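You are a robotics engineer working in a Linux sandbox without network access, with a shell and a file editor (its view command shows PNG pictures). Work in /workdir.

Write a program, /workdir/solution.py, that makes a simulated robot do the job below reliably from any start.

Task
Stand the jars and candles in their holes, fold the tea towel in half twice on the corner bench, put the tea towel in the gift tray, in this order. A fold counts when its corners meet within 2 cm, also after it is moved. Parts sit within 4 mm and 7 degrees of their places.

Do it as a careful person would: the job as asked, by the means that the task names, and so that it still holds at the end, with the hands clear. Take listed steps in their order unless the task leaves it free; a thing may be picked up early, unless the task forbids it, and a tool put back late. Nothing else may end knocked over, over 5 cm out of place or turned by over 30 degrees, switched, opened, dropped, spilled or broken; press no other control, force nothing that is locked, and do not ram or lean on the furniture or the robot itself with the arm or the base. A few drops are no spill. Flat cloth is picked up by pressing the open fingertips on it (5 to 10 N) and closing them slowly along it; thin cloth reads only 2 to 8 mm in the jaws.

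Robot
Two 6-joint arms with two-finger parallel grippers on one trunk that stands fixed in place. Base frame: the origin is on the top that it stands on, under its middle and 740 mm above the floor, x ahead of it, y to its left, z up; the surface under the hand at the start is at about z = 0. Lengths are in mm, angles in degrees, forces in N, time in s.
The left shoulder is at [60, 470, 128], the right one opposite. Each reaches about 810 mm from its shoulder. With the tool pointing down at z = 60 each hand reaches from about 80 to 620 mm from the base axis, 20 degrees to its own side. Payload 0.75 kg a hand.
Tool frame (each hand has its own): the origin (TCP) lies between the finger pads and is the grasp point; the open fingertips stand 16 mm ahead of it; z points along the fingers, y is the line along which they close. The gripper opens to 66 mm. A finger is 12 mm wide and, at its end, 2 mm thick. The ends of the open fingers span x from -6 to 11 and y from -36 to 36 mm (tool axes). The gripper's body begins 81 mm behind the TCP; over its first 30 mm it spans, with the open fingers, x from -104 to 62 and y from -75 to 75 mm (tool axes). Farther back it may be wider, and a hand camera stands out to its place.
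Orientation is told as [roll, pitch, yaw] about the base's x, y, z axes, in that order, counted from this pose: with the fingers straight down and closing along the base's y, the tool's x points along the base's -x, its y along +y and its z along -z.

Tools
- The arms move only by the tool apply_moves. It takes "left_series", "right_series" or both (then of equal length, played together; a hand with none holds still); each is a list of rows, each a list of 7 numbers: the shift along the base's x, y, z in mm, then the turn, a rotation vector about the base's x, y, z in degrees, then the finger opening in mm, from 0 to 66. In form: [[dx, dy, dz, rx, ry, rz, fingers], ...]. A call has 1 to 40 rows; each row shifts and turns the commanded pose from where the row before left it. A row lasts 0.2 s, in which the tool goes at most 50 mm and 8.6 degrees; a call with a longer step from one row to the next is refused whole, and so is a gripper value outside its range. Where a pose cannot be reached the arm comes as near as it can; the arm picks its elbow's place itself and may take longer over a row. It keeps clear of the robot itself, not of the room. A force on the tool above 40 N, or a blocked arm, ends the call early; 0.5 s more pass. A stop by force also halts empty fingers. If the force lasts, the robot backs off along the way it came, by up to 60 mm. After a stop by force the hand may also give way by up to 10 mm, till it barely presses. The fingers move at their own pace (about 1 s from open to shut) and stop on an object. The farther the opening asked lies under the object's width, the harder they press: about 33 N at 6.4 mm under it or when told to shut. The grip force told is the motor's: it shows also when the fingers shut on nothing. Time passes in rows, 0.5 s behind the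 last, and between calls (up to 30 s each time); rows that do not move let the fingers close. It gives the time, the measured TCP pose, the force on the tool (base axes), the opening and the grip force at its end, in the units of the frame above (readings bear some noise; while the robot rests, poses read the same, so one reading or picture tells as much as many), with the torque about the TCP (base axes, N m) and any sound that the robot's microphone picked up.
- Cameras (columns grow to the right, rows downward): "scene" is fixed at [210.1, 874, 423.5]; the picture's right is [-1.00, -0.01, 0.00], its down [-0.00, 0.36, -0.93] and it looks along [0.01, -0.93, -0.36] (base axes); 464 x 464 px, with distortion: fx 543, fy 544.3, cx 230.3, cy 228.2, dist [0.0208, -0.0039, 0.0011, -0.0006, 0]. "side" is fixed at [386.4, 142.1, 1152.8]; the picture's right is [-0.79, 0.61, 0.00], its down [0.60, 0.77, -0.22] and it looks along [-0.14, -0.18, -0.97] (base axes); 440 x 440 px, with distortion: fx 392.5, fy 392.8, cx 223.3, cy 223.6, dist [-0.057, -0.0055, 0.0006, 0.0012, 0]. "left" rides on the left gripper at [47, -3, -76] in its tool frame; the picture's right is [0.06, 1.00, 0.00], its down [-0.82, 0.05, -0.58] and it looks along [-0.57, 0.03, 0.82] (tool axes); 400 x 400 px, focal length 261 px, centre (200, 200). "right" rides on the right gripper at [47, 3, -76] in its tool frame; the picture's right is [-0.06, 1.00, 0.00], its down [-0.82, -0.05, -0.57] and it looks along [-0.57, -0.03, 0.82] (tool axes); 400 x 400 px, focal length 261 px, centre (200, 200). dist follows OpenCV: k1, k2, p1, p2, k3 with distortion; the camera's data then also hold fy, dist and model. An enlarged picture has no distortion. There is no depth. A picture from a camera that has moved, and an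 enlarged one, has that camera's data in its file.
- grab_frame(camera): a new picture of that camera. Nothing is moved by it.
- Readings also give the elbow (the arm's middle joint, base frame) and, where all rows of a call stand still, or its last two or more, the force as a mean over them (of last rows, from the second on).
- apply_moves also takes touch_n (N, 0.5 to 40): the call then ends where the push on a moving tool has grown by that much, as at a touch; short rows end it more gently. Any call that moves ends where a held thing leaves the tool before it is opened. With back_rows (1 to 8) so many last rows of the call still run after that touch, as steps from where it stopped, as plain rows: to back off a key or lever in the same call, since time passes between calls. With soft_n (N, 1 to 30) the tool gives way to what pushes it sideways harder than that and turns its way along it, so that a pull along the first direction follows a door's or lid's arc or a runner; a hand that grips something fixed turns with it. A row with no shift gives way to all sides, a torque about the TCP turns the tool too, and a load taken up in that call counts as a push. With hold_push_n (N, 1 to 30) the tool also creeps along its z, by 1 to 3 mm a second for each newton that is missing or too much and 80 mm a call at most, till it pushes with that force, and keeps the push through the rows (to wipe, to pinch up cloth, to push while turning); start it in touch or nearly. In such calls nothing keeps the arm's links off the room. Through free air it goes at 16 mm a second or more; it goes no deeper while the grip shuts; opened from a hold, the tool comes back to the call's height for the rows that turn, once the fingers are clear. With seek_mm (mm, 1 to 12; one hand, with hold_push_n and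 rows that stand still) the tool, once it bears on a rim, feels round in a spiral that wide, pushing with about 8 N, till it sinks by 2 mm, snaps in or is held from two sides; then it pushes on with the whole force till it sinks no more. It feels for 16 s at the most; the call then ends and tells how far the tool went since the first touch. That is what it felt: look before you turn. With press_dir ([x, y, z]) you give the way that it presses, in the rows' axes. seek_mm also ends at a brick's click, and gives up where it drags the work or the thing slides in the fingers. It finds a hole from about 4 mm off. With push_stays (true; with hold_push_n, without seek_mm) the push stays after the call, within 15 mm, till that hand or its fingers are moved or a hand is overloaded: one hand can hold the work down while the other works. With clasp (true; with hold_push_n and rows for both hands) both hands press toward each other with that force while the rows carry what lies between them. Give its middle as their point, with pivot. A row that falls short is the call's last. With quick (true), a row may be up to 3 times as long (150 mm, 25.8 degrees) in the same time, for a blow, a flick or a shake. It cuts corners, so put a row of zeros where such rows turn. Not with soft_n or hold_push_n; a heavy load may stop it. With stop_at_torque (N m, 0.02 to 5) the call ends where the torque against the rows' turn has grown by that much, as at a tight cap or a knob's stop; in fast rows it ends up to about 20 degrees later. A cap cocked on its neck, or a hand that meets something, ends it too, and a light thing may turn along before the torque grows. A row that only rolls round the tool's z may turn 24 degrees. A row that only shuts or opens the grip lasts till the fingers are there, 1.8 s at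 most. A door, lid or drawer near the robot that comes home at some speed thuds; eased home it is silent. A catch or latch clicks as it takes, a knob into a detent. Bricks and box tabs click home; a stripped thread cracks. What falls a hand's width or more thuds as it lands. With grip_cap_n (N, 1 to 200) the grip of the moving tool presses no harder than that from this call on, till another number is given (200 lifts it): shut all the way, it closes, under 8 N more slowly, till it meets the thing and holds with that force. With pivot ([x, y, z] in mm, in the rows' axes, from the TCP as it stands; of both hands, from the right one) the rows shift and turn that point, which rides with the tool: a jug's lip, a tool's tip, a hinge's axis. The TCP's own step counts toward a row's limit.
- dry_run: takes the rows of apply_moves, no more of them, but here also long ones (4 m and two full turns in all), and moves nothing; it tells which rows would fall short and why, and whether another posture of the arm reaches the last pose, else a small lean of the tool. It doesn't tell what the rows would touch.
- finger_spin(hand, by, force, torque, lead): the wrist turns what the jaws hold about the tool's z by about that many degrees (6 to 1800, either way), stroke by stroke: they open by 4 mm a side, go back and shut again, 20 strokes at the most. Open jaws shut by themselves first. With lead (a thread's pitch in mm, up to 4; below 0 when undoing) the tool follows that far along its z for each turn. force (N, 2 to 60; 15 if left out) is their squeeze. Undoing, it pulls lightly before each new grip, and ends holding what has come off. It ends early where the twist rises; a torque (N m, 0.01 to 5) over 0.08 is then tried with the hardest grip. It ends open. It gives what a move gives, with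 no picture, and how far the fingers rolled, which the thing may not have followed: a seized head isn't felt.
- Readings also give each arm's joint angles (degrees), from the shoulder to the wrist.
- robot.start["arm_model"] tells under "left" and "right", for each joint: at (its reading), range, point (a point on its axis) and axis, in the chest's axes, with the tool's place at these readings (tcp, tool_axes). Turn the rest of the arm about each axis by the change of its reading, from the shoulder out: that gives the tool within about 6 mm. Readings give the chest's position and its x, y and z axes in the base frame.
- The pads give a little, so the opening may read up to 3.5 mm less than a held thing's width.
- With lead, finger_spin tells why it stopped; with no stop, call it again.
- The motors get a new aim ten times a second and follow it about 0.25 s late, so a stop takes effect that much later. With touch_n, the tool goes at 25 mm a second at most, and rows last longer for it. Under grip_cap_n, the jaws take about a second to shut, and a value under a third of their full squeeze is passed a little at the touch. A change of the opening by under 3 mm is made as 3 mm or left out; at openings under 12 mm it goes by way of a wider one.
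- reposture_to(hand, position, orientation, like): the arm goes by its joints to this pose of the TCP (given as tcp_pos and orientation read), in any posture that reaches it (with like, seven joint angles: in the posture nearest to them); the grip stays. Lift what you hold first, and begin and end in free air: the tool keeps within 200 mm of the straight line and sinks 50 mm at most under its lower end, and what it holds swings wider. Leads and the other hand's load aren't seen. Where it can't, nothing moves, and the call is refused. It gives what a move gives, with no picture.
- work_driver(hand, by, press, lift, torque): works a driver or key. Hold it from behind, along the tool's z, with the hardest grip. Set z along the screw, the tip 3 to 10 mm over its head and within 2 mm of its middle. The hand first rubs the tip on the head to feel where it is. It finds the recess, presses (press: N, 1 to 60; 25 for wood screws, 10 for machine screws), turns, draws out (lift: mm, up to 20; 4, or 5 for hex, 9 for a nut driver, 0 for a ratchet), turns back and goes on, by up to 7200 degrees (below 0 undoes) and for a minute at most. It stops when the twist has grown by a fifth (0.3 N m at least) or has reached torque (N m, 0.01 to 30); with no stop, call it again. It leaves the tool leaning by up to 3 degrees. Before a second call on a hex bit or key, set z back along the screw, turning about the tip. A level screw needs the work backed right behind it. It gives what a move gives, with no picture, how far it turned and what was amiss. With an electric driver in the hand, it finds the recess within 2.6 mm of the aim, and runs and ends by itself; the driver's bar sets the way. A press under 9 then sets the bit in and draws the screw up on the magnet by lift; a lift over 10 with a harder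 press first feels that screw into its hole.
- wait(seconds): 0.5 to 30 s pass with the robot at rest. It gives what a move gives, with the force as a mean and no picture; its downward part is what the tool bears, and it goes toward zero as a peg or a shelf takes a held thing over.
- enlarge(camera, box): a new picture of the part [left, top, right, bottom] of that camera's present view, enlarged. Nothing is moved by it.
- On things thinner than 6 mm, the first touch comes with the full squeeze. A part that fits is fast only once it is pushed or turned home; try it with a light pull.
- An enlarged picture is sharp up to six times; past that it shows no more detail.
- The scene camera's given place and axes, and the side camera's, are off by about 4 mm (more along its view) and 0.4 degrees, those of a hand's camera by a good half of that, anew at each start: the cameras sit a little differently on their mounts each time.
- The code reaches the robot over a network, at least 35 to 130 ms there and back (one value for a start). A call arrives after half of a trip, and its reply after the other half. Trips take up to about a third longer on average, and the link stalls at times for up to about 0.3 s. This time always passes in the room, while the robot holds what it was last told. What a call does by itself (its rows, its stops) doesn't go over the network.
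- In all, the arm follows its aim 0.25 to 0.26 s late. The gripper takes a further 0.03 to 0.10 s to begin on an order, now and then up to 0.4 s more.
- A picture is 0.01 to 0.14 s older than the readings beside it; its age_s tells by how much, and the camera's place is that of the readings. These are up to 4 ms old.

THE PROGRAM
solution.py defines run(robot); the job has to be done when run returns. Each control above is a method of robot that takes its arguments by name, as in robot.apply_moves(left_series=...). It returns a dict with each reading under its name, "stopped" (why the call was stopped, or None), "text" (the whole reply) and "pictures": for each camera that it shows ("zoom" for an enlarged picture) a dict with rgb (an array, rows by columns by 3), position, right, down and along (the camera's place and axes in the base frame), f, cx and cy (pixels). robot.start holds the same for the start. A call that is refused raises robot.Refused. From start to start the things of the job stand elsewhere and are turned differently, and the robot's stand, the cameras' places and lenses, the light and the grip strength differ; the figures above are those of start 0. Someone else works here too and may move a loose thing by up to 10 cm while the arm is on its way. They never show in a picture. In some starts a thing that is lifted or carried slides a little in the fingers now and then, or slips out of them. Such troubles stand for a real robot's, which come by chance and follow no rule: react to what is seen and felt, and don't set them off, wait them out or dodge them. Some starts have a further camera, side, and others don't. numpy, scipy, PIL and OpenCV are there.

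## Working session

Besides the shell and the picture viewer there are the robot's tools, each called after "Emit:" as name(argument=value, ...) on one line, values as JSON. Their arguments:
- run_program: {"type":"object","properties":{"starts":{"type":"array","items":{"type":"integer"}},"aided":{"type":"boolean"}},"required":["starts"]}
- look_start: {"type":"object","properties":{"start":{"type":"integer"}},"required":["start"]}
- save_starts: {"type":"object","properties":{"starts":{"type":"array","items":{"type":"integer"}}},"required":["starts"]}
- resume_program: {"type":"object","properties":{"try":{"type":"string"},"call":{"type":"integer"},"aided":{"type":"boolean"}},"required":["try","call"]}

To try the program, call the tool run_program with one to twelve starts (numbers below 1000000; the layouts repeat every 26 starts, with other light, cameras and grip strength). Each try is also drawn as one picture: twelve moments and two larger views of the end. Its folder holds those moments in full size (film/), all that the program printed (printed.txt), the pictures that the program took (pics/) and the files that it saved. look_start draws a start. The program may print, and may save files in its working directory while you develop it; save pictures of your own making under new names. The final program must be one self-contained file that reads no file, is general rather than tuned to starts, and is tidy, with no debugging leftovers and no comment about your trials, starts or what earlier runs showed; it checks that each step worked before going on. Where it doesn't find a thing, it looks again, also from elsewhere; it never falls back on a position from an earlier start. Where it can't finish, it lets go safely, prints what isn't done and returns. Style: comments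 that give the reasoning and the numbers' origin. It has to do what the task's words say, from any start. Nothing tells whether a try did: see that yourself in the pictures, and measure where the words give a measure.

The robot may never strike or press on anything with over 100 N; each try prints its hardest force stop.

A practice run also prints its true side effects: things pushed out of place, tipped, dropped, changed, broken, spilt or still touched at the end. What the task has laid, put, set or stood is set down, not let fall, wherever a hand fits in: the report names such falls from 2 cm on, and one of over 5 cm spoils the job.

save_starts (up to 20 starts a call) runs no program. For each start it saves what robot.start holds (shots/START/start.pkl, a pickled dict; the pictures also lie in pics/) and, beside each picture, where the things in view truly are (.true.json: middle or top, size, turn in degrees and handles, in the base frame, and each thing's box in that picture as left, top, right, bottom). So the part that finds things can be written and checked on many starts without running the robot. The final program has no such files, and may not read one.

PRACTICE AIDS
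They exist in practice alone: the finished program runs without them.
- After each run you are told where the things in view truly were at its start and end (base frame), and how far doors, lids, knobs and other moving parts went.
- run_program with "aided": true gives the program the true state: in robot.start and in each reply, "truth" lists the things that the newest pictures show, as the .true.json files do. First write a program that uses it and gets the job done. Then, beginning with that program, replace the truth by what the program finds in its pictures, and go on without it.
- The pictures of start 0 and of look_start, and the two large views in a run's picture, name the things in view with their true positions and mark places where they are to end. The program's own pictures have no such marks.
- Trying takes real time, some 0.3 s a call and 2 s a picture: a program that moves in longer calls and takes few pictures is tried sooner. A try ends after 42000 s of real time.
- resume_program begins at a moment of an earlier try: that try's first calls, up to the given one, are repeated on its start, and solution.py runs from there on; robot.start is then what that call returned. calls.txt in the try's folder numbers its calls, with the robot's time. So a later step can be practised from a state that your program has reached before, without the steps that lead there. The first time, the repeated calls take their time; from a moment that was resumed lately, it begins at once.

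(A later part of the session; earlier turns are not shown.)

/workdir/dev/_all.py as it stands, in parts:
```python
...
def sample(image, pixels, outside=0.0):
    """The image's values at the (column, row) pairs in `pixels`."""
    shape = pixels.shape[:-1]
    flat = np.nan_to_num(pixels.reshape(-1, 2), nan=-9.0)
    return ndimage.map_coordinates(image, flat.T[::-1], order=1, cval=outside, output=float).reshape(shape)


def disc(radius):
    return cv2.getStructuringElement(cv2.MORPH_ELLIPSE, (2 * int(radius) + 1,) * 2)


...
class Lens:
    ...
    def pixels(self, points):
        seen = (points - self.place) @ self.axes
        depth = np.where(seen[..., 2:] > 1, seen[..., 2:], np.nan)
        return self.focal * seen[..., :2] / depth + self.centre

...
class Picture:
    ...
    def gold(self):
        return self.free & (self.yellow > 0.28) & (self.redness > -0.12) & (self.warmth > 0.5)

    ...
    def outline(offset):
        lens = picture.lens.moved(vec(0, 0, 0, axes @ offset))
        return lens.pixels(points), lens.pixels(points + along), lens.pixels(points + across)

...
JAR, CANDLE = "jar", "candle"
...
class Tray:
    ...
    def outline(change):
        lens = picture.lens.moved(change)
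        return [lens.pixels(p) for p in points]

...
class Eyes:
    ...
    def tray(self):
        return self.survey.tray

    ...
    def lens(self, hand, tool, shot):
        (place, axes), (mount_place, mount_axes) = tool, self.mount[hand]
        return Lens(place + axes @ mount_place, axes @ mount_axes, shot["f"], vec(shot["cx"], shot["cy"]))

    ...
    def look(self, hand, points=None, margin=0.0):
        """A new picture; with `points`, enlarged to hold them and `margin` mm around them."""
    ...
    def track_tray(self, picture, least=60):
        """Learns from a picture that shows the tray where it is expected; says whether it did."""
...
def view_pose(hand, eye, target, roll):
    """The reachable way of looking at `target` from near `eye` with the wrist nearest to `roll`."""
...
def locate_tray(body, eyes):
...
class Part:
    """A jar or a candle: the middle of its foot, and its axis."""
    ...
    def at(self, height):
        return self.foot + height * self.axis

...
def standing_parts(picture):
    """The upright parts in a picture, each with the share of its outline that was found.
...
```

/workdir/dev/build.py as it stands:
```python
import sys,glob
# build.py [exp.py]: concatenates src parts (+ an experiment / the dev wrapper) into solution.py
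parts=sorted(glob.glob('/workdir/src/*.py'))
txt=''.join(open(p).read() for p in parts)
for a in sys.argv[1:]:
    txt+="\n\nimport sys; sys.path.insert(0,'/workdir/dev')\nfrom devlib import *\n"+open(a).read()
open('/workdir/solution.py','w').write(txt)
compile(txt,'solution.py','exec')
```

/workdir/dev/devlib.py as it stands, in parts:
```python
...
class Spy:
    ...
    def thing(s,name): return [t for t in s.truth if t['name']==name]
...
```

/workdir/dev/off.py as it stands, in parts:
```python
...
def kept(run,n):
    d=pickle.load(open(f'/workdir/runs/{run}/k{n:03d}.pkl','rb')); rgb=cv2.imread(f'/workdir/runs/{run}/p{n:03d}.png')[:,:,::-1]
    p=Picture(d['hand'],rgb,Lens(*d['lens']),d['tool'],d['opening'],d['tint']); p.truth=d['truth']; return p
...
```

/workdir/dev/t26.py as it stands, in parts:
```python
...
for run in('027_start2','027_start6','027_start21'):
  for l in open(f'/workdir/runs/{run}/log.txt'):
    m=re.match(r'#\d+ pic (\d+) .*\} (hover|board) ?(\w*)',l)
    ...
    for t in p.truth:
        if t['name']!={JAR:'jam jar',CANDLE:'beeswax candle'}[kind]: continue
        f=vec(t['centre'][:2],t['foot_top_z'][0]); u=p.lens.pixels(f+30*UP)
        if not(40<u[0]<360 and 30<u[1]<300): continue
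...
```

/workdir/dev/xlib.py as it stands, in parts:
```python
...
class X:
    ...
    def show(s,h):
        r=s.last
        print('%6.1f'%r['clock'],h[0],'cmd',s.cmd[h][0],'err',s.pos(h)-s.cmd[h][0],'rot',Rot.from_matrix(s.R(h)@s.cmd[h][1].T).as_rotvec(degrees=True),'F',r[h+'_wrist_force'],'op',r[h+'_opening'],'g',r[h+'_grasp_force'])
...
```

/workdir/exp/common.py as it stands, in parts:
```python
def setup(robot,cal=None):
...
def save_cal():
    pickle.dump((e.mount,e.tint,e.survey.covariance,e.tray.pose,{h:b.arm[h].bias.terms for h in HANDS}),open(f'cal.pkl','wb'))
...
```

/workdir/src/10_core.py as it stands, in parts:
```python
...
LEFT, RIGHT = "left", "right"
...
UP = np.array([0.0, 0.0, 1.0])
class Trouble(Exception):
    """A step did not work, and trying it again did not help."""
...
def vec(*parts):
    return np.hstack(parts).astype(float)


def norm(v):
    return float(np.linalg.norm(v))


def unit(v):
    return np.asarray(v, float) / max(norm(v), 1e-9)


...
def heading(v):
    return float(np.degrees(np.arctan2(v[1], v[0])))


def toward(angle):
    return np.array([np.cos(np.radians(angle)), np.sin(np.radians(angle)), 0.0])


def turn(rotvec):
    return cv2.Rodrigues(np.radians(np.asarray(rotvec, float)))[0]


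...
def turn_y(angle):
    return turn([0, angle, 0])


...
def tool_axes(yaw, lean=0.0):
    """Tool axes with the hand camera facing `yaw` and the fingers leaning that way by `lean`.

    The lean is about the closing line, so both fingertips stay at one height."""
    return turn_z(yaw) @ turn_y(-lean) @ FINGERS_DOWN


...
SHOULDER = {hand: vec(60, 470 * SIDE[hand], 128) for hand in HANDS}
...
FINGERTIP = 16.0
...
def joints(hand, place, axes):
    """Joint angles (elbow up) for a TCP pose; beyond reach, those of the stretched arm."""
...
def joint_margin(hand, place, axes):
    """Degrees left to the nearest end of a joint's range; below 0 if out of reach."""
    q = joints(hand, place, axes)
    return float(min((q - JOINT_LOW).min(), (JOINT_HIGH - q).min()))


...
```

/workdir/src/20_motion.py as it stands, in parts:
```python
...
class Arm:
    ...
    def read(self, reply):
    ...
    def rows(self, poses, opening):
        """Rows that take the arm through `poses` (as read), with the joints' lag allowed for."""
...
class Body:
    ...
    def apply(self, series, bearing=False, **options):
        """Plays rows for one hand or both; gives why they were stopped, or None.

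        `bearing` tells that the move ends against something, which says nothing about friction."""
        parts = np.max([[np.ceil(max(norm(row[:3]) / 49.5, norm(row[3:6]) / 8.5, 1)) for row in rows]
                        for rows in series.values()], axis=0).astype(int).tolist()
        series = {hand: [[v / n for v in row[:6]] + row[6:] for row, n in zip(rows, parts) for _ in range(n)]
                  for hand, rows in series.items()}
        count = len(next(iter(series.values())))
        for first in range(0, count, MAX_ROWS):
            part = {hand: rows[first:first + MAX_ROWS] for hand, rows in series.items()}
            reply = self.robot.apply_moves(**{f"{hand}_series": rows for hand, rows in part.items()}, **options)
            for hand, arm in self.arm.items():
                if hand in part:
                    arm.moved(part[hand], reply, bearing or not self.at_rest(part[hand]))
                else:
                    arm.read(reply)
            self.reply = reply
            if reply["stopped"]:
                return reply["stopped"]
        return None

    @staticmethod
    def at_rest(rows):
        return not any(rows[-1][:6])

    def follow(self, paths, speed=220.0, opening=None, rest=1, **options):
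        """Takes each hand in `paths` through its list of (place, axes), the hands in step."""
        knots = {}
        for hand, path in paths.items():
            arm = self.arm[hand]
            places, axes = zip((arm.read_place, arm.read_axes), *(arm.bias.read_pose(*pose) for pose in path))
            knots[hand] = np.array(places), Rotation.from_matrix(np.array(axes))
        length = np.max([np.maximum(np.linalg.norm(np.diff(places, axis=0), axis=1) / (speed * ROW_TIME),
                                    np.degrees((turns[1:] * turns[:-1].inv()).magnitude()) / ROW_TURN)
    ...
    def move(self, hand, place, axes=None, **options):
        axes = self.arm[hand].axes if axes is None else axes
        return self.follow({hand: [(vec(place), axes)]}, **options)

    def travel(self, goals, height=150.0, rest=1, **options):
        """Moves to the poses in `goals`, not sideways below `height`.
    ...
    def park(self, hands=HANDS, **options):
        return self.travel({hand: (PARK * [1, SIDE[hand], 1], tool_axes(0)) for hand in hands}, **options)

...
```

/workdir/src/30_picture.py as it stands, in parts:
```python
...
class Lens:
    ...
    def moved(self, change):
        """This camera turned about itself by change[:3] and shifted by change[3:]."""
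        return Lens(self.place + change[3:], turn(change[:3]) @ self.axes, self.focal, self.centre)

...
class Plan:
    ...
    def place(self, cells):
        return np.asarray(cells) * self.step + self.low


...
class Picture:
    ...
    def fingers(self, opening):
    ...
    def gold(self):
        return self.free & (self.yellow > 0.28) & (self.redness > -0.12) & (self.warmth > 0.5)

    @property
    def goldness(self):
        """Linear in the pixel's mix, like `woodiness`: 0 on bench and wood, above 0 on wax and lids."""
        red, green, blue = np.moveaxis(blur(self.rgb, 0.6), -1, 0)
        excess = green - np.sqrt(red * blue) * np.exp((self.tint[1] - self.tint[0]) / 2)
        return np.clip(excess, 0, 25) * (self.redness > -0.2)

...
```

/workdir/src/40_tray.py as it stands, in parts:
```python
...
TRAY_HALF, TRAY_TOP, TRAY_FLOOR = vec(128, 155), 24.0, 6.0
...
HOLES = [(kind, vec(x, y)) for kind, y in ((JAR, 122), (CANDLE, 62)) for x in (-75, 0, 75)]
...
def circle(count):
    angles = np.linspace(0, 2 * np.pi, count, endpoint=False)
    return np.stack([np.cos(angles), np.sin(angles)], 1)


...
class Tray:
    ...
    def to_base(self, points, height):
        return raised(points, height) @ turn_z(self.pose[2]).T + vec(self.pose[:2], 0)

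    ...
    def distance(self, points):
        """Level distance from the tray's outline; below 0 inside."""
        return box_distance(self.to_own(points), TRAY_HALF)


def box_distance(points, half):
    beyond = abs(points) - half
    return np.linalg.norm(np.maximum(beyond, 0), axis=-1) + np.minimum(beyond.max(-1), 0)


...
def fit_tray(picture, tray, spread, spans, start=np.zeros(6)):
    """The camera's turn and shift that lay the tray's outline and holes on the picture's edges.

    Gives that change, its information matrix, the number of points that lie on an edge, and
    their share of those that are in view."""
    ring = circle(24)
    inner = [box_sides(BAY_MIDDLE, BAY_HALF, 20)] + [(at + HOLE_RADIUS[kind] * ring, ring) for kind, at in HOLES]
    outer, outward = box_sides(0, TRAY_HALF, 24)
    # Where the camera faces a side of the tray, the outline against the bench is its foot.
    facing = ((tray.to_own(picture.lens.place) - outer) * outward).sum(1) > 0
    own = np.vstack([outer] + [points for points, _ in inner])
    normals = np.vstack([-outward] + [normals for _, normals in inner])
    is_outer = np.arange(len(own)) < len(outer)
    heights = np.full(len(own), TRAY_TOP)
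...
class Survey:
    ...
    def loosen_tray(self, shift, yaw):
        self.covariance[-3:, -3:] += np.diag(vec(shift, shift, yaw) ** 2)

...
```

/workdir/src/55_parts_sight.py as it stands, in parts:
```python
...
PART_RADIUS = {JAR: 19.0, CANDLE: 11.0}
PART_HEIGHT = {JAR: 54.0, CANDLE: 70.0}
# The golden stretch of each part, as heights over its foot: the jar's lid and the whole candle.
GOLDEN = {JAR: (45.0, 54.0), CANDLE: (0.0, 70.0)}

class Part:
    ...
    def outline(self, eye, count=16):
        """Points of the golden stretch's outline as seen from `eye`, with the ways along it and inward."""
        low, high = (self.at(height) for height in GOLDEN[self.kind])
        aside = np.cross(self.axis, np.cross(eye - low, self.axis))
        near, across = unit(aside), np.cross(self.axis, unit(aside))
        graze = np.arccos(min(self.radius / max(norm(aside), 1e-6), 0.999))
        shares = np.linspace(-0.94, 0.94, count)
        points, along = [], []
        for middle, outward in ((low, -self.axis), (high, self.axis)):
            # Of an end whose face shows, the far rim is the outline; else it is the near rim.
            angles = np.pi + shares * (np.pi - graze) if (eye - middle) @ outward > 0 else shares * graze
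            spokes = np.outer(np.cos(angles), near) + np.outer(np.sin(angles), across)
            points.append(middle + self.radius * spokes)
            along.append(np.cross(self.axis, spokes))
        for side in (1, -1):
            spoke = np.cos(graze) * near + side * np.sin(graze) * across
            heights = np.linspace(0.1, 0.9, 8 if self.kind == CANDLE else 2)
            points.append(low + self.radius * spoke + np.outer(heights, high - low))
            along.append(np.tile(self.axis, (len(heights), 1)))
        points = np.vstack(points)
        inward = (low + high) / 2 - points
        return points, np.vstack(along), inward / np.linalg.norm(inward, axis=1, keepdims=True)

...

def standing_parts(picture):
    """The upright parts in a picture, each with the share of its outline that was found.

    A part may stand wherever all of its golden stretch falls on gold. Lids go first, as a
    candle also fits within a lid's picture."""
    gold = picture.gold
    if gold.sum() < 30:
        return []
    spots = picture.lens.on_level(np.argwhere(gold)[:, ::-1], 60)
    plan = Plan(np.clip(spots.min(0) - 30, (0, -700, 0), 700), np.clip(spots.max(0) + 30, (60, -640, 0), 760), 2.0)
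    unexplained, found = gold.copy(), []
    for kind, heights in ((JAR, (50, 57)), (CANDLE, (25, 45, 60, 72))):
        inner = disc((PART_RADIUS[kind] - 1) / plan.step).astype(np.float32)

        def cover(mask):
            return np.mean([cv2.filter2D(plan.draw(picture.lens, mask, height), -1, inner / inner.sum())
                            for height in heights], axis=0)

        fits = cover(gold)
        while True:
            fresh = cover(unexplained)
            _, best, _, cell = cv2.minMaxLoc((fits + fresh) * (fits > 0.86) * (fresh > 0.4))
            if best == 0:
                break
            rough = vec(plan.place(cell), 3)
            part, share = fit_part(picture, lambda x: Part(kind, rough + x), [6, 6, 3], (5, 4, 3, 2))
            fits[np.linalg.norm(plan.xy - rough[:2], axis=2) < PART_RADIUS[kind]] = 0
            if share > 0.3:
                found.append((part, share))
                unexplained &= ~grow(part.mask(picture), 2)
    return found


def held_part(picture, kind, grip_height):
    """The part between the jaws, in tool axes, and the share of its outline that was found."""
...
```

```bash
cd /workdir; python3 - <<'E'
p='src/20_motion.py'; s=open(p).read()
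s=s.replace("bearing or not self.at_rest(part[hand]))","bearing or \"hold_push_n\" in options)")
s=s.replace('''    @staticmethod
    def at_rest(rows):
        return not any(rows[-1][:6])

''','')
open(p,'w').write(s)
p='src/55_parts_sight.py'; s=open(p).read()
s=s.replace('''# The golden stretch of each part, as heights over its foot: the jar's lid and the whole candle.
GOLDEN = {JAR: (45.0, 54.0), CANDLE: (0.0, 70.0)}''','''# The golden stretch of each part, measured in pictures: the jar's lid and the candle's wax.
GOLDEN = {JAR: (45.0, 54.0), CANDLE: (0.0, 64.6)}
GOLDEN_RADIUS = {JAR: 18.0, CANDLE: 10.9}''')
s=s.replace('''        aside = np.cross''','''        radius = GOLDEN_RADIUS[self.kind]
        aside = np.cross''')
s=s.replace("min(self.radius / max","min(radius / max").replace("middle + self.radius * spokes","middle + radius * spokes").replace("low + self.radius * spoke","low + radius * spoke")
s=s.replace("(CANDLE, (25, 45, 60, 72))","(CANDLE, (20, 38, 54, 66))").replace("inner = disc((PART_RADIUS[kind] - 1) / plan.step)","inner = disc((GOLDEN_RADIUS[kind] - 0.5) / plan.step)")
open(p,'w').write(s)
E
cd dev; python3 t22.py 027_start6 | cut -c1-200 | grep -v board
```

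```text
 13 hover l c[1 2 2]0.7 c[1 2 2]0.9 | 14 held c 3.2 49.3 t-1.4 s0.38 | 
 15 hover r j[ 2  1 -5]1.0 c[ 1 -1 -2]0.6 | 16 held c 4.9 43.8 t0.6 s0.33 | 17 over c 4.8 43.7 t0.8 s0.25 | 18 over c 6.3 41.6 t1.0 s0.33 | 
 19 after r c[ 5  5 -6]0.5 | 
 21 hover l j[ 2  2 -1]0.8 j[1 2 1]0.8 c[2 2 1]1.0 c[ 9 -1 -1]0.6 | 22 held j 0.9 29.8 t1.3 s0.44 | 
 23 hover r j[ 2  0 -3]0.6 | 24 held j 7.5 42.9 t-3.0 s0.42 | 25 over j 6.1 41.2 t1.8 s0.42 | 26 over j 5.7 41.3 t2.1 s0.47 | 
 27 after r j[ 5  9 -1]0.7 | 
 29 hover l j[1 2 0]0.8 c[ 6  0 -1]0.8 c[1 2 3]1.0 | 30 held c 1.9 45.8 t5.3 s0.46 | 
 31 hover r c[-2  0 -2]0.6 | 32 held c 7.5 48.0 t0.8 s0.40 | 33 over c 8.1 47.3 t0.7 s0.31 | 34 over c 7.9 47.7 t0.8 s0.25 | 
 35 after r c[ 3  4 -4]0.5 c[1 4 0]0.5 | 
 37 hover l j[1 2 0]0.8 c[ 4  1 -1]0.8 | 38 held j 2.7 31.2 t0.7 s0.25 | 
 39 hover r  | 40 held j 8.8 44.9 t-3.3 s0.39 | 41 over j 8.1 43.1 t0.6 s0.56 | 42 over j 8.1 42.9 t0.8 s0.50 | 
 43 after r j[0 5 1]1.0 j[ 4 14 -5]0.4 | 
 45 hover l c[1 1 1]0.9 | 46 held c 0.9 42.9 t5.6 s0.42 | 
 47 hover r c[-2  0 -2]0.6 | 48 held c 4.2 47.1 t-0.1 s0.46 | 49 over c 4.3 46.5 t0.4 s0.48 | 50 over c 4.7 45.0 t0.9 s0.29 | 
 51 after r c[ 3  5 -3]0.7 c[2 6 0]0.3 | 
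 53 hover l j[0 2 0]0.8 | 54 held j 4.2 28.5 t-0.0 s0.28 | 
 55 hover r j[-2  0 -2]0.5 | 56 held j 5.7 40.7 t-2.3 s0.33 | 57 over j 5.3 40.7 t-1.3 s0.25 | 58 over j 5.1 40.5 t-0.8 s0.31 | 
 59 after r c[-8 10 -4]0.5 c[-3  5 -1]0.5 c[-1  4  0]0.5 | 
```

View /workdir/viz/a.png

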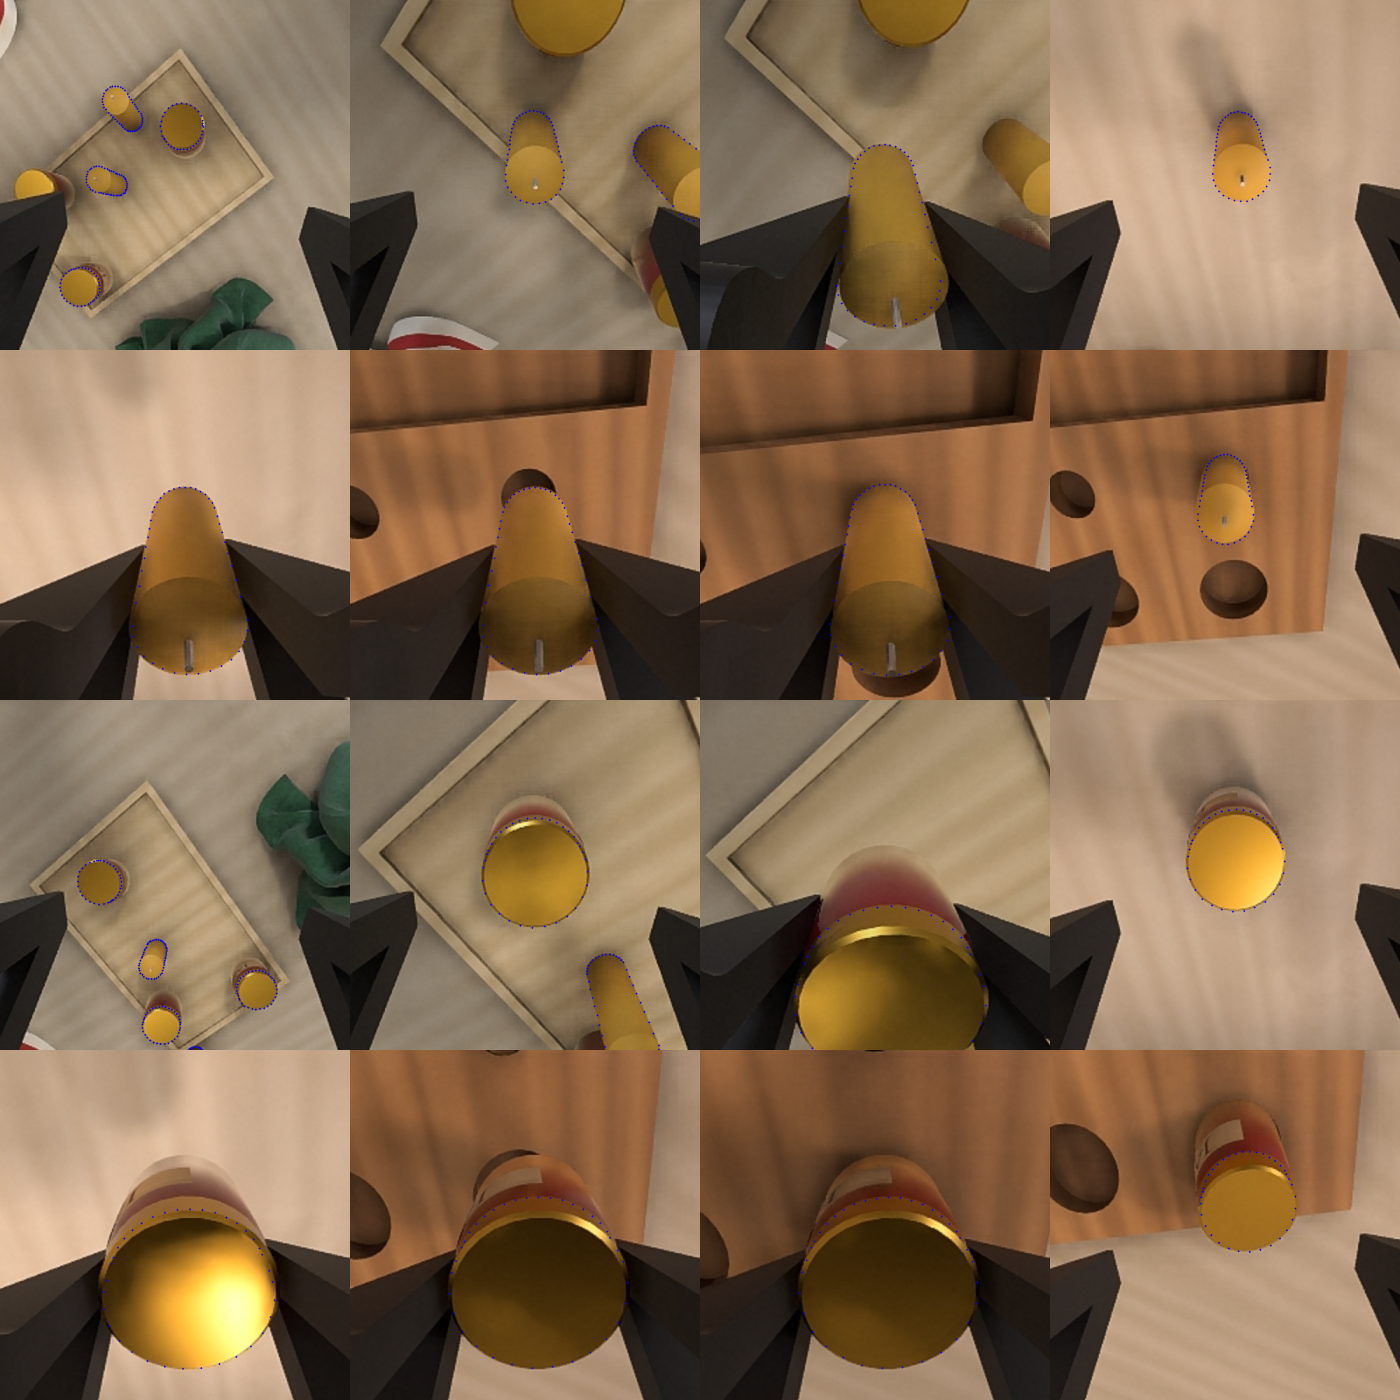

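```bash
cd /workdir/dev; cat > t27.py <<'E'
from off import *
import re
tiles=[]; n=0
for run in sys.argv[1:]:
  for l in open(f'/workdir/runs/{run}/log.txt'):
    m=re.match(r'#\d+ pic (\d+) .*\} (hover|board|after) ?(\w*)',l)
    if not m: continue
    p=kept(run,int(m[1])); F=standing_parts(p)
    T=[Part(JAR if 'jar' in t['name'] else CANDLE,vec(t['centre'][:2],t['foot_top_z'][0])) for t in p.truth if t['name'] in('jam jar','beeswax candle')]
    bad=[]
    for t in T:
        px=p.lens.pixels(t.outline(p.lens.place)[0])
        if sample(p.free,px).mean()<.95: continue
        n+=1
        if not any(q.kind==t.kind and norm(q.foot[:2]-t.foot[:2])<15 for q,s in F): bad.append(('miss',t))
    bad+=[('false %.1f'%s,q) for q,s in F if not any(q.kind==t.kind and norm(q.foot[:2]-t.foot[:2])<20 for t in T)]
    for w,t in bad:
        u=np.clip(p.lens.pixels(t.at(45)),60,340).astype(int); sl=np.s_[u[1]-60:u[1]+60,u[0]-60:u[0]+60]
        im=cv2.resize(np.hstack([p.rgb[sl][:,:,::-1],np.dstack([p.gold[sl]*255]*3)]).astype(np.uint8),(360,180)); cv2.putText(im,f'{run[4:]} {m[1]} {w} {t.kind}',(2,12),0,.45,(255,0,0)); tiles.append(im)
print(n,len(tiles)); tiles=tiles[:16]; tiles+=[tiles[0]*0]*(-len(tiles)%4)
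cv2.imwrite('/workdir/viz/a.png',np.vstack([np.hstack(tiles[i:i+4]) for i in range(0,len(tiles),4)]))
E
python3 t27.py 027_start2 027_start6 027_start21
```

```text
144 11
```

View /workdir/viz/a.png

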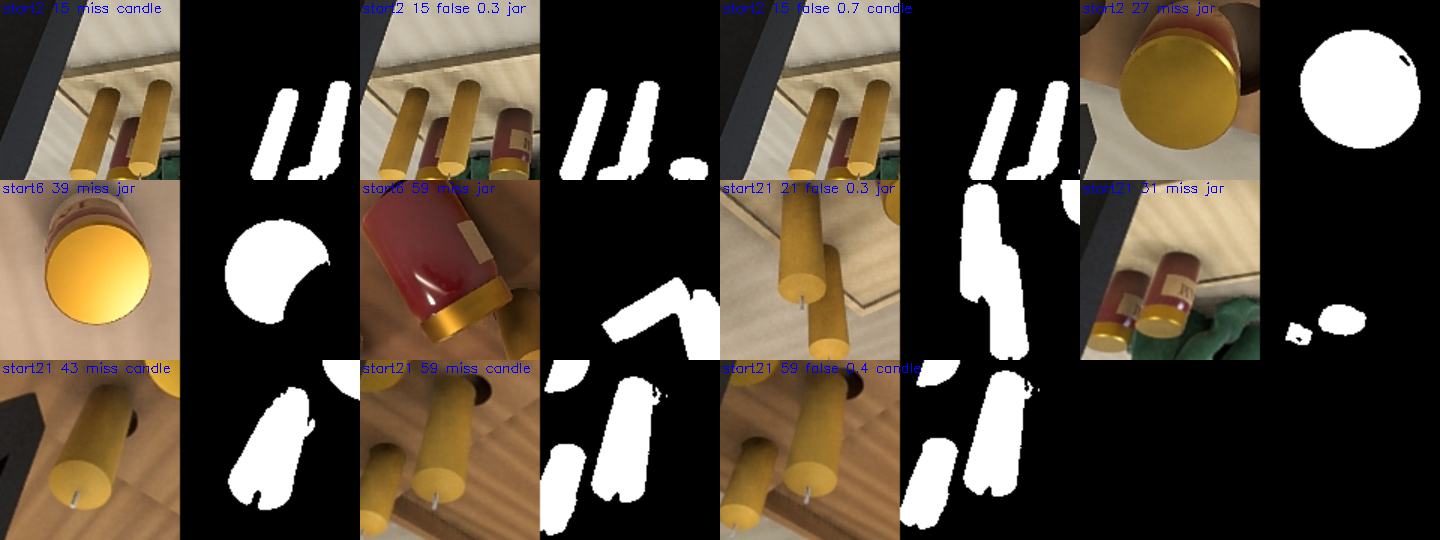

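```bash
cd /workdir; python3 - <<'E'
p='src/30_picture.py'; s=open(p).read()
s=s.replace('''        return self.free & (self.yellow > 0.28) & (self.redness > -0.12) & (self.warmth > 0.5)
''','''        # A lid's highlight runs over the red channel's range, and so looks less warm than it is.
        warm = (self.redness > -0.12) & (self.warmth > 0.5) | (self.rgb[..., 0] > 240)
        return self.free & (self.yellow > 0.28) & warm
''').replace("return np.clip(excess, 0, 25) * (self.redness > -0.2)","return np.clip(excess, 0, 25) * ((self.redness > -0.2) | (red > 240))")
open(p,'w').write(s)
p='src/55_parts_sight.py'; s=open(p).read()
s=s.replace('''def standing_parts(picture):
    """The upright parts in a picture, each with the share of its outline that was found.
''','''def standing_parts(picture, level=3.0):
    """The parts in a picture that stand upright near that level: between bench and board, if not given.
''').replace("(JAR, (50, 57)), (CANDLE, (20, 38, 54, 66))","(JAR, (47, 54)), (CANDLE, (17, 35, 51, 63))").replace("picture.lens, mask, height)","picture.lens, mask, level + height)")
s=s.replace("rough = vec(plan.place(cell), 3)","rough = vec(plan.place(cell), level)").replace('''            if share > 0.3:
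                found.append((part, share))''','''            if share > 0.42:
                found.append(part)''')
open(p,'w').write(s)
p='src/40_tray.py'; s=open(p).read()
s=s.replace("ring = circle(24)","ring = circle(32)")
open(p,'w').write(s)
E
cat > src/60_parts.py <<'E'


# ---------------------------------------------------------------- standing the jars and candles in their holes

# Neither arm reaches both the board and the tray, so the left hand stands each part on the bench
# near the robot, where the right hand takes it over.
HANDOVER = vec(170, 40, 0)
# The TCP's height over a part's foot: the pads lie on the jar's shoulder and the candle's upper third.
GRIP_HEIGHT = {JAR: 39.0, CANDLE: 47.0}
PAD = vec(3.0, 0, 0)
CARRY_HEIGHT = 165.0
# Places of the camera, and what it looks at, in the search for parts.
BOARD_VIEWS = [((330, 330, 380), (350, 290, 30)), ((400, 250, 340), (450, 230, 30)), ((260, 300, 360), (260, 260, 30)),
               ((340, 400, 360), (380, 400, 30)), ((300, 160, 360), (340, 80, 30))]


def finger_clearance(place, axes, opening, others):
    """The least gap between the open fingers and other parts; a finger thickens toward the hand."""
    gaps = [99.0]
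    for part in others:
        height = np.clip(part.at(part.height)[2] + 4 - (place[2] - FINGERTIP), 0, 80)
        own = (vec(part.foot[:2], place[2]) - place) @ axes - PAD
        half = vec(7 + 0.33 * height, 1.5 + 0.23 * height)
        gaps.append(box_distance(vec(own[0], abs(own[1]) - opening / 2 - half[1]), half) - part.radius)
    return min(gaps)


def roomiest_yaw(hand, place, opening, others, leans=(0,)):
    """The yaw for working at `place` from above that is within reach and clears `others`, and its score."""
    def score(yaw):
        margin = min(joint_margin(hand, place + rise * UP, tool_axes(yaw, lean)) for rise in (0, 80) for lean in leans)
        room = finger_clearance(place, tool_axes(yaw), opening, others)
        return 20 * min(margin - 3, 0) + 5 * min(room, 12) - 0.1 * abs(joints(hand, place, tool_axes(yaw))[5])

    yaw = max(range(0, 360, 10), key=score)
    return yaw, score(yaw)


def nearest(parts, kind, place, within):
    parts = [part for part in parts if part.kind == kind and norm((part.foot - place)[:2]) < within]
    return min(parts, key=lambda part: norm((part.foot - place)[:2]), default=None)


class Goods:
    """Brings the jars and candles from wherever they stand into the tray's holes."""

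    def __init__(self, body, eyes):
        self.body, self.eyes = body, eyes

    def view(self, hand, eye, target, roll=0):
        self.body.travel({hand: view_pose(hand, vec(eye), vec(target), roll)}, opening=66)
        return self.eyes.look(hand)

    def holds(self, hand, kind):
        return abs(self.body.arm[hand].opening - (2 * PART_RADIUS[kind] - 2)) < 4

    def in_hand(self, hand, kind, picture):
        """The held part in tool axes; it may have slid in the fingers."""
        part, share = held_part(picture, kind, GRIP_HEIGHT[kind])
        return part if share > 0.15 else Part(kind, PAD + [0, 0, GRIP_HEIGHT[kind]], -UP)

    def pick(self, hand, part, others, level=3.0):
        """Takes a standing part, looking twice on the way down; says whether the hand holds it."""
        body, arm, kind = self.body, self.body.arm[hand], part.kind
        opening = 2 * part.radius + 20
        axes = tool_axes(roomiest_yaw(hand, part.at(GRIP_HEIGHT[kind]), opening, others)[0])
        body.travel({hand: (part.at(part.height + 60) - axes @ PAD, axes)}, opening=66)
        for within, gap in ((25, 30), (6, None)):
            seen = standing_parts(self.eyes.look(hand), level)
            part = nearest(seen, kind, part.foot, within)
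            if part is None or finger_clearance(part.at(GRIP_HEIGHT[kind]), axes, opening,
                                                [other for other in seen if other is not part]) < -4:
                return False
            if gap:
                body.move(hand, part.at(part.height + gap) - axes @ PAD, axes, speed=100)
        goal = part.at(GRIP_HEIGHT[kind]) - axes @ PAD
        body.fingers([hand], [opening])
        body.move(hand, goal, axes, speed=70)
        if arm.place[2] < goal[2] + 6:
            body.fingers([hand], [0])
        if not self.holds(hand, kind):
            body.fingers([hand], [opening])
        body.move(hand, goal + 75 * UP, axes, speed=110)
        return self.holds(hand, kind)

    def let_go(self, hand, kind):
        """Eases the arm's strain, so that the hand stays put as it opens, and draws it off upward."""
        arm = self.body.arm[hand]
        self.body.move(hand, arm.place - UP, bearing=True)
        self.body.fingers([hand], [2 * PART_RADIUS[kind] + 16])
        self.body.move(hand, arm.place + 70 * UP, speed=90)

    def put_down(self, hand, kind, spot):
        """Stands the held part on the bench; says whether it was still in the hand."""
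        body, arm = self.body, self.body.arm[hand]
        yaw = heading(spot - SHOULDER[hand])
        body.travel({hand: (spot + (GRIP_HEIGHT[kind] + 35) * UP, tool_axes(yaw))}, height=CARRY_HEIGHT)
        if not self.holds(hand, kind):
            return False
        held = self.in_hand(hand, kind, self.eyes.look(hand))
        axes = upright_axes(held, yaw)
        for depth in (5, 11):
            goal = spot - depth * UP - axes @ held.foot
            body.move(hand, goal, axes, speed=40, bearing=True)
            if arm.place[2] > goal[2] + 2.5:
                break
        self.let_go(hand, kind)
        return True

    def insert(self, kind, hole, others):
        """Stands the part that the right hand holds in a hole; says whether it went in.

        The hole leaves half a millimetre of play, less than the arm can hit. So the part goes in
        leaning: its low edge dips into the hole, is drawn against the wall, which centres it, and
        the part is then set upright about that edge."""
        body, eyes, arm, radius = self.body, self.eyes, self.body.arm[RIGHT], PART_RADIUS[kind]
        lean, dip = 10.0, radius * np.sin(np.radians(10.0))
        held = Part(kind, PAD + [0, 0, GRIP_HEIGHT[kind]], -UP)
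        yaw, _ = roomiest_yaw(RIGHT, eyes.tray.to_base(hole, TRAY_FLOOR + GRIP_HEIGHT[kind]), 2 * radius + 16,
                              others, (0, lean))

        def pose(lean, inside, height):
            axes = turn(-lean * toward(yaw + 90)) @ upright_axes(held, yaw)
            edge = held.foot + radius * unit(np.cross(held.axis, (0, 1, 0)))
            return eyes.tray.to_base(hole, TRAY_TOP + height) + (inside - radius) * toward(yaw) - axes @ edge, axes

        body.travel({RIGHT: pose(lean, 3, 50)}, height=CARRY_HEIGHT)
        for _ in range(4):
            for height in (16, None):
                if not self.holds(RIGHT, kind):
                    return False
                picture = eyes.look(RIGHT)
                eyes.survey.loosen_tray(2 if height else 0.5, 0.5)
                if not eyes.track_tray(picture, 25) and height:
                    return False
                held = self.in_hand(RIGHT, kind, picture)
                if height:
                    body.move(RIGHT, *pose(lean, 3, height), speed=70)
            body.follow({RIGHT: [pose(lean, 3, 5), pose(lean, 3, -dip - 2)]}, speed=20, rest=0, bearing=True)
            body.follow({RIGHT: [pose(lean, -1.5, -dip - 3), pose(lean / 2, -1.5, -dip - 4), pose(0, -0.5, -9)]},
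                        speed=10, rest=0, bearing=True)
            body.move(RIGHT, *pose(0, 0, TRAY_FLOOR - TRAY_TOP - 4), speed=30, bearing=True)
            if (arm.place + arm.axes @ held.foot)[2] < TRAY_FLOOR + 6:
                self.let_go(RIGHT, kind)
                return True
            body.move(RIGHT, arm.place + 25 * UP, speed=60)
            body.move(RIGHT, *pose(lean, 3, 50), speed=80)
        return False

    def look_at_holes(self):
        """The parts that stand in the holes, by hole; finds the tray anew if it has been moved."""
        eyes = self.eyes
        for _ in range(3):
            middle = eyes.tray.to_base(vec(0, 85), TRAY_TOP)
            eye = middle - 40 * toward(heading(middle - SHOULDER[RIGHT])) + 290 * UP
            picture = self.view(RIGHT, eye, middle)
            eyes.survey.loosen_tray(4, 1.5)
            if eyes.track_tray(picture):
                seen = standing_parts(picture, TRAY_FLOOR)
                return [nearest(seen, kind, eyes.tray.to_base(at, 0), 12) for kind, at in HOLES]
            locate_tray(self.body, eyes)
        raise Trouble("the tray's holes are not to be seen")

    def fetch(self, kinds):
        """Has the left hand bring a part of one of these kinds to the hand-over place; gives it, or None."""
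        for roll in (0, 70):
            for eye, target in BOARD_VIEWS:
                seen = standing_parts(self.view(LEFT, eye, target, roll))
                seen = [part for part in seen if self.eyes.tray.distance(part.foot) > 0]
                choices = [(part, [other for other in seen if other is not part]) for part in seen if part.kind in kinds]
                if not choices:
                    continue
                part, others = max(choices, key=lambda choice: roomiest_yaw(
                    LEFT, choice[0].at(GRIP_HEIGHT[choice[0].kind]), 2 * choice[0].radius + 20, choice[1])[1])
                brought = self.pick(LEFT, part, others) and self.put_down(LEFT, part.kind, HANDOVER)
                self.body.park([LEFT], opening=66)
                return Part(part.kind, HANDOVER) if brought else None
        raise Trouble("no further jar or candle is to be seen")

    def stand_all(self):
        waiting = None
        for _ in range(16):
            standing = self.look_at_holes()
            empty = [hole for hole, part in zip(HOLES, standing) if part is None]
            if not empty:
                return
            waiting = waiting or self.fetch({kind for kind, _ in empty})
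            if waiting is None:
                continue
            kind, part, waiting = waiting.kind, waiting, None
            if self.pick(RIGHT, part, [], level=0):
                hole = next(at for hole_kind, at in empty if hole_kind == kind)
                if not self.insert(kind, hole, [part for part in standing if part]) and self.holds(RIGHT, kind):
                    waiting = part if self.put_down(RIGHT, kind, HANDOVER) else None
        raise Trouble("not all jars and candles stand in their holes")


def upright_axes(held, yaw):
    """Tool axes that hold the part upright, however it has tilted in the fingers."""
    return tool_axes(yaw) @ turn_y(np.degrees(np.arctan2(held.axis[0], -held.axis[2])))
E
cat > exp/spy_parts.py <<'E'
def _wrap(cls,name,show):
    f=getattr(cls,name)
    def g(self,*a,**k):
        old=S.tag; S.tag=name; t0=S.clock; n0=S.n; r=f(self,*a,**k); S.tag=old; m=show(r,*a); S.log('>>',name,m,'calls',n0,S.n); return r
    setattr(cls,name,g)
_wrap(Goods,'pick',lambda r,h,p,*a:(r,h,p.kind))
_wrap(Goods,'put_down',lambda r,h,k,*a:(r,h,k))
_wrap(Goods,'insert',lambda r,k,*a:(r,k))
_wrap(Goods,'in_hand',lambda r,*a:(r.foot,r.axis*57))
_wrap(Goods,'look_at_holes',lambda r:[p and p.foot[2].round() for p in r])
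_wrap(Eyes,'track_tray',lambda r,*a:(r,e.tray.pose) if 'e' in globals() else r)
def parts_report():
    b.park(); e.look(RIGHT); tt=[t for t in S.thing('gift tray') if 'centre' in t]
    txt=open('log.txt').read().split('\n'); import re
    print('fails',[l[3:40] for l in txt if l.startswith('>>') and 'False' in l],'inserts',[int(l.split()[-1])-int(l.split()[-2]) for l in txt if l.startswith('>> insert')],'texts',[l[:90] for l in txt if 'TEXT' in l][:4])
E
cat > exp/e6.py <<'E'
def run(robot):
    setup(robot)
    try: Goods(b,e).stand_all()
    except Trouble as t: print('TROUBLE',t)
    save_cal(); parts_report()
E
python3 - <<'E'
import numpy as np,sys
sys.path.insert(0,'/workdir/dev')
from off import *
ax=turn_y(5)@-UP; h=Part(JAR,(0,0,40),ax); print(upright_axes(h,30)@ax, unit(np.cross(h.axis,(0,1,0))), (turn(-10*toward(120))@tool_axes(30)-tool_axes(30,10)).round(3).any())
E
python3 dev/build.py exp/common.py exp/spy_parts.py exp/e6.py
```

```text
[-0. -0.  1.] [ 1.    0.   -0.09] False
```

Emit:
run_program(starts=[2,6,21,9], aided=true)

```text
start 2: the program ran to its end; ended at 614 s after 439 calls; force stops 8, the hardest at 47 N; side effects: none; picture: runs/029_start2/film.png
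truly, at the start (base frame, mm): gift tray middle [317.0, -305.0, 12.0], turned -74.0 degrees; jam jar middle [256.0, 394.0, 33.0], turned -90.0 degrees; jam jar middle [330.0, 394.0, 33.0], turned -90.0 degrees; jam jar middle [404.0, 394.0, 33.0], turned -90.0 degrees; beeswax candle middle [256.0, 326.0, 41.0], turned -90.0 degrees; beeswax candle middle [352.0, 326.0, 41.0], turned -94.0 degrees; beeswax candle middle [404.0, 326.0, 41.0], turned -90.0 degrees; tea towel middle [339.0, 25.0, 21.0], its own corners [[338.0, 142.0, 2.0], [279.0, 7.0, 2.0], [370.0, -80.0, 1.0], [404.0, 107.0, 1.0]], 23% lying open; corner bench top [300.0, 28.0, 0.0], turned -90.0 degrees; gift tray top [262.0, -320.0, 6.0], turned -74.0 degrees; plywood goods board middle [330.0, 362.0, 5.0], turned -90.0 degrees
truly, at the end (base frame, mm): gift tray middle [322.0, -292.0, 12.0], turned -74.0 degrees; jam jar middle [176.0, 34.0, 48.0], turned -148.0 degrees; jam jar middle [165.0, -31.0, 19.0], turned 168.0 degrees; jam jar middle [212.0, -5.0, 19.0], turned -137.0 degrees; beeswax candle middle [185.0, 61.0, 11.0], turned 160.0 degrees; beeswax candle middle [201.0, 149.0, 11.0], turned 166.0 degrees; beeswax candle middle [274.0, 31.0, 12.0], turned -160.0 degrees; tea towel middle [339.0, 25.0, 21.0], its own corners [[337.0, 142.0, 2.0], [279.0, 7.0, 1.0], [370.0, -81.0, 1.0], [404.0, 107.0, 1.0]], 23% lying open; corner bench top [300.0, 28.0, 0.0], turned -90.0 degrees; gift tray top [267.0, -308.0, 6.0], turned -74.0 degrees; plywood goods board middle [330.0, 362.0, 5.0], turned -90.0 degrees; green t-shirt middle [379.0, 560.0, 35.0], its own corners (two of the hem, then the upper outer ends) [[281.0, 538.0, 2.0], [371.0, 525.0, 1.0], [450.0, 489.0, 1.0], [344.0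, 658.0, 1.0]], the middle of its top edge [476.0, 599.0, 8.0], 22% lying open
TROUBLE not all jars and candles stand in their holes
fails ["insert (False, 'candle') calls 96 129", "insert (False, 'candle') calls 145 17", "insert (False, 'candle') calls 195 22", "pick (False, 'right', 'candle') calls", "pick (False, 'right', 'jar') calls 25", "pick (False, 'right', 'candle') calls", "pick (False, 'right', 'jar') calls 29", "pick (False, 'right', 'jar') calls 32", "pick (False, 'left', 'jar') calls 338", "pick (False, 'left', 'jar') calls 353", "pick (False, 'left', 'jar') calls 368", "pick (False, 'left', 'jar') calls 385", "pick (False, 'left', 'jar') calls 402", "pick (False, 'left', 'jar') calls 417", "pick (False, 'left', 'jar') calls 434"] inserts [18, 33, 33, 33] texts ["   TEXT ['stops so far: 1, the hardest at 40 N', 'stopped in row 11 (right hand): the forc", "   TEXT ['stops so far: 1, the hardest at 40 N']", "   TEXT ['stops so far: 2, the hardest at 42 N', 'stopped in row 8 (right hand): the force", "   TEXT ['stops so far: 2, the hardest at 42 N']"]

start 6: the program ran to its end; ended at 772 s after 505 calls; force stops 23, the hardest at 60 N; side effects: none; picture: runs/029_start6/film.png
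truly, at the start (base frame, mm): gift tray middle [379.0, -396.0, 12.0], turned -59.0 degrees; jam jar middle [305.0, 254.0, 33.0], turned 93.0 degrees; jam jar middle [442.0, 213.0, 33.0], turned 79.0 degrees; jam jar middle [467.0, 306.0, 33.0], turned -73.0 degrees; beeswax candle middle [336.0, 207.0, 41.0], turned -10.0 degrees; beeswax candle middle [387.0, 246.0, 41.0], turned 18.0 degrees; beeswax candle middle [513.0, 203.0, 35.0], turned -1.0 degrees; tea towel middle [399.0, -33.0, 23.0], its own corners [[426.0, 79.0, 2.0], [348.0, -48.0, 1.0], [391.0, -160.0, 1.0], [483.0, 32.0, 1.0]], 22% lying open; corner bench top [350.0, -72.0, 0.0], turned -90.0 degrees; gift tray top [331.0, -425.0, 6.0], turned -59.0 degrees; plywood goods board middle [380.0, 262.0, 5.0], turned -90.0 degrees; green t-shirt middle [429.0, 460.0, 35.0], its own corners (two of the hem, then the upper outer ends) [[331.0, 438.0, 2.0], [421.0, 425.0, 1.0], [500.0, 389.0, 1.0], [394.0, 558.0, 1.0]], the middle of its top edge [526.0, 499.0, 8.0], 22% lying open
truly, at the end (base frame, mm): gift tray middle [388.0, -387.0, 12.0], turned -60.0 degrees; jam jar middle [167.0, 29.0, 27.0], turned 56.0 degrees; jam jar middle [125.0, 56.0, 18.0], turned 51.0 degrees; jam jar middle [168.0, 31.0, 81.0], turned -114.0 degrees; beeswax candle middle [79.0, 7.0, 11.0], turned -17.0 degrees; beeswax candle middle [181.0, 82.0, 11.0], turned -8.0 degrees; beeswax candle middle [405.0, -291.0, 41.0], turned -100.0 degrees; tea towel middle [399.0, -33.0, 23.0], its own corners [[426.0, 79.0, 2.0], [348.0, -48.0, 1.0], [391.0, -160.0, 1.0], [483.0, 32.0, 1.0]], 22% lying open; corner bench top [350.0, -72.0, 0.0], turned -90.0 degrees; gift tray top [338.0, -416.0, 6.0], turned -60.0 degrees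; plywood goods board middle [380.0, 262.0, 5.0], turned -90.0 degrees; green t-shirt middle [429.0, 460.0, 35.0], its own corners (two of the hem, then the upper outer ends) [[331.0, 438.0, 2.0], [421.0, 425.0, 1.0], [500.0, 389.0, 1.0], [394.0, 558.0, 1.0]], the middle of its top edge [526.0, 499.0, 8.0], 22% lying open
TROUBLE no further jar or candle is to be seen
fails ["insert (False, 'jar') calls 125 158", "insert (False, 'jar') calls 175 208", "insert (False, 'jar') calls 225 258", "insert (False, 'jar') calls 275 308", "insert (False, 'jar') calls 325 358", "insert (False, 'jar') calls 375 408", "pick (False, 'right', 'jar') calls 41", "pick (False, 'right', 'jar') calls 43", "pick (False, 'right', 'candle') calls", "pick (False, 'right', 'candle') calls"] inserts [10, 10, 33, 33, 33, 33, 33, 33] texts ["   TEXT ['stops so far: 1, the hardest at 42 N', 'stopped in row 6 (right hand): the force", "   TEXT ['stops so far: 1, the hardest at 42 N']", "   TEXT ['stops so far: 1, the hardest at 42 N']", "   TEXT ['stops so far: 1, the hardest at 42 N']"]

start 21: the program ran to its end; ended at 473 s after 330 calls; force stops 0; side effects: none; picture: runs/029_start21/film.png
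truly, at the start (base frame, mm): gift tray middle [326.0, -363.0, 12.0], turned 108.0 degrees; jam jar middle [289.0, 301.0, 33.0], turned 97.0 degrees; jam jar middle [381.0, 309.0, 33.0], turned -88.0 degrees; jam jar middle [440.0, 326.0, 33.0], turned -110.0 degrees; beeswax candle middle [320.0, 254.0, 41.0], turned -118.0 degrees; beeswax candle middle [384.0, 241.0, 41.0], turned -88.0 degrees; beeswax candle middle [434.0, 222.0, 41.0], turned -12.0 degrees; tea towel middle [475.0, -61.0, 21.0], its own corners [[501.0, 56.0, 2.0], [413.0, -67.0, 1.0], [435.0, -168.0, 1.0], [551.0, -5.0, 1.0]], 24% lying open; corner bench top [350.0, -72.0, 0.0], turned -90.0 degrees; gift tray top [380.0, -346.0, 6.0], turned 108.0 degrees; plywood goods board middle [383.0, 277.0, 5.0], turned -88.0 degrees; green t-shirt middle [428.0, 460.0, 35.0], its own corners (two of the hem, then the upper outer ends) [[331.0, 439.0, 2.0], [421.0, 425.0, 1.0], [500.0, 389.0, 1.0], [394.0, 558.0, 1.0]], the middle of its top edge [526.0, 499.0, 8.0], 22% lying open
truly, at the end (base frame, mm): gift tray middle [323.0, -361.0, 12.0], turned 107.0 degrees; jam jar middle [229.0, -469.0, 33.0], turned -106.0 degrees; jam jar middle [202.0, -388.0, 40.0], turned 158.0 degrees; jam jar middle [164.0, 99.0, 18.0], turned -170.0 degrees; beeswax candle middle [267.0, -435.0, 35.0], turned 42.0 degrees; beeswax candle middle [65.0, 38.0, 11.0], turned -5.0 degrees; beeswax candle middle [196.0, -9.0, 11.0], turned -173.0 degrees; tea towel middle [475.0, -61.0, 21.0], its own corners [[501.0, 56.0, 2.0], [413.0, -67.0, 1.0], [435.0, -168.0, 1.0], [551.0, -5.0, 1.0]], 24% lying open; corner bench top [350.0, -72.0, 0.0], turned -90.0 degrees; gift tray top [377.0, -345.0, 6.0], turned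 107.0 degrees; plywood goods board middle [382.0, 277.0, 5.0], turned -88.0 degrees; green t-shirt middle [428.0, 460.0, 35.0], its own corners (two of the hem, then the upper outer ends) [[331.0, 439.0, 2.0], [421.0, 425.0, 1.0], [500.0, 389.0, 1.0], [394.0, 558.0, 1.0]], the middle of its top edge [526.0, 499.0, 8.0], 22% lying open
TROUBLE no further jar or candle is to be seen
fails ["insert (False, 'candle') calls 134 16", "pick (False, 'right', 'candle') calls", "pick (False, 'right', 'jar') calls 19", "insert (False, 'candle') calls 263 29", "pick (False, 'right', 'candle') calls"] inserts [18, 10, 33, 10, 33] texts []

start 9: the program ran to its end; ended at 377 s after 270 calls; force stops 0; side effects: none; picture: runs/029_start9/film.png
truly, at the start (base frame, mm): gift tray middle [327.0, -303.0, 12.0], turned 157.0 degrees; jam jar middle [295.0, 294.0, 33.0], turned -171.0 degrees; jam jar middle [380.0, 270.0, 33.0], turned 83.0 degrees; jam jar middle [459.0, 285.0, 33.0], turned -93.0 degrees; beeswax candle middle [315.0, 240.0, 41.0], turned 51.0 degrees; beeswax candle middle [381.0, 221.0, 41.0], turned -93.0 degrees; beeswax candle middle [455.0, 217.0, 41.0], turned -93.0 degrees; tea towel middle [395.0, -54.0, 22.0], its own corners [[411.0, 55.0, 1.0], [348.0, -68.0, 1.0], [418.0, -162.0, 1.0], [480.0, 22.0, 1.0]], 23% lying open; corner bench top [350.0, -72.0, 0.0], turned -90.0 degrees; gift tray top [349.0, -250.0, 6.0], turned 157.0 degrees; plywood goods board middle [383.0, 257.0, 5.0], turned -93.0 degrees; green t-shirt middle [429.0, 460.0, 35.0], its own corners (two of the hem, then the upper outer ends) [[331.0, 438.0, 2.0], [421.0, 425.0, 1.0], [500.0, 389.0, 1.0], [394.0, 558.0, 1.0]], the middle of its top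 edge [526.0, 499.0, 8.0], 22% lying open
truly, at the end (base frame, mm): gift tray middle [327.0, -303.0, 12.0], turned 157.0 degrees; jam jar middle [349.0, -445.0, 33.0], turned 84.0 degrees; jam jar middle [211.0, -386.0, 33.0], turned 98.0 degrees; jam jar middle [280.0, -415.0, 33.0], turned 82.0 degrees; beeswax candle middle [304.0, -360.0, 41.0], turned -41.0 degrees; beeswax candle middle [231.0, -322.0, 52.0], turned 74.0 degrees; beeswax candle middle [372.0, -389.0, 41.0], turned -160.0 degrees; tea towel middle [395.0, -54.0, 22.0], its own corners [[411.0, 55.0, 1.0], [348.0, -68.0, 1.0], [418.0, -163.0, 1.0], [480.0, 22.0, 1.0]], 23% lying open; corner bench top [350.0, -72.0, 0.0], turned -90.0 degrees; gift tray top [350.0, -251.0, 6.0], turned 157.0 degrees; plywood goods board middle [383.0, 257.0, 5.0], turned -93.0 degrees; green t-shirt middle [429.0, 460.0, 35.0], its own corners (two of the hem, then the upper outer ends) [[331.0, 438.0, 2.0], [421.0, 425.0, 1.0], [500.0, 389.0, 1.0], [394.0, 558.0, 1.0]], the middle of its top edge [526.0, 499.0, 8.0], 22% lying open
TROUBLE no further jar or candle is to be seen
fails ['track_tray (False, array([ 325.9, -29'] inserts [10, 10, 10, 10, 10, 10] texts []
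```

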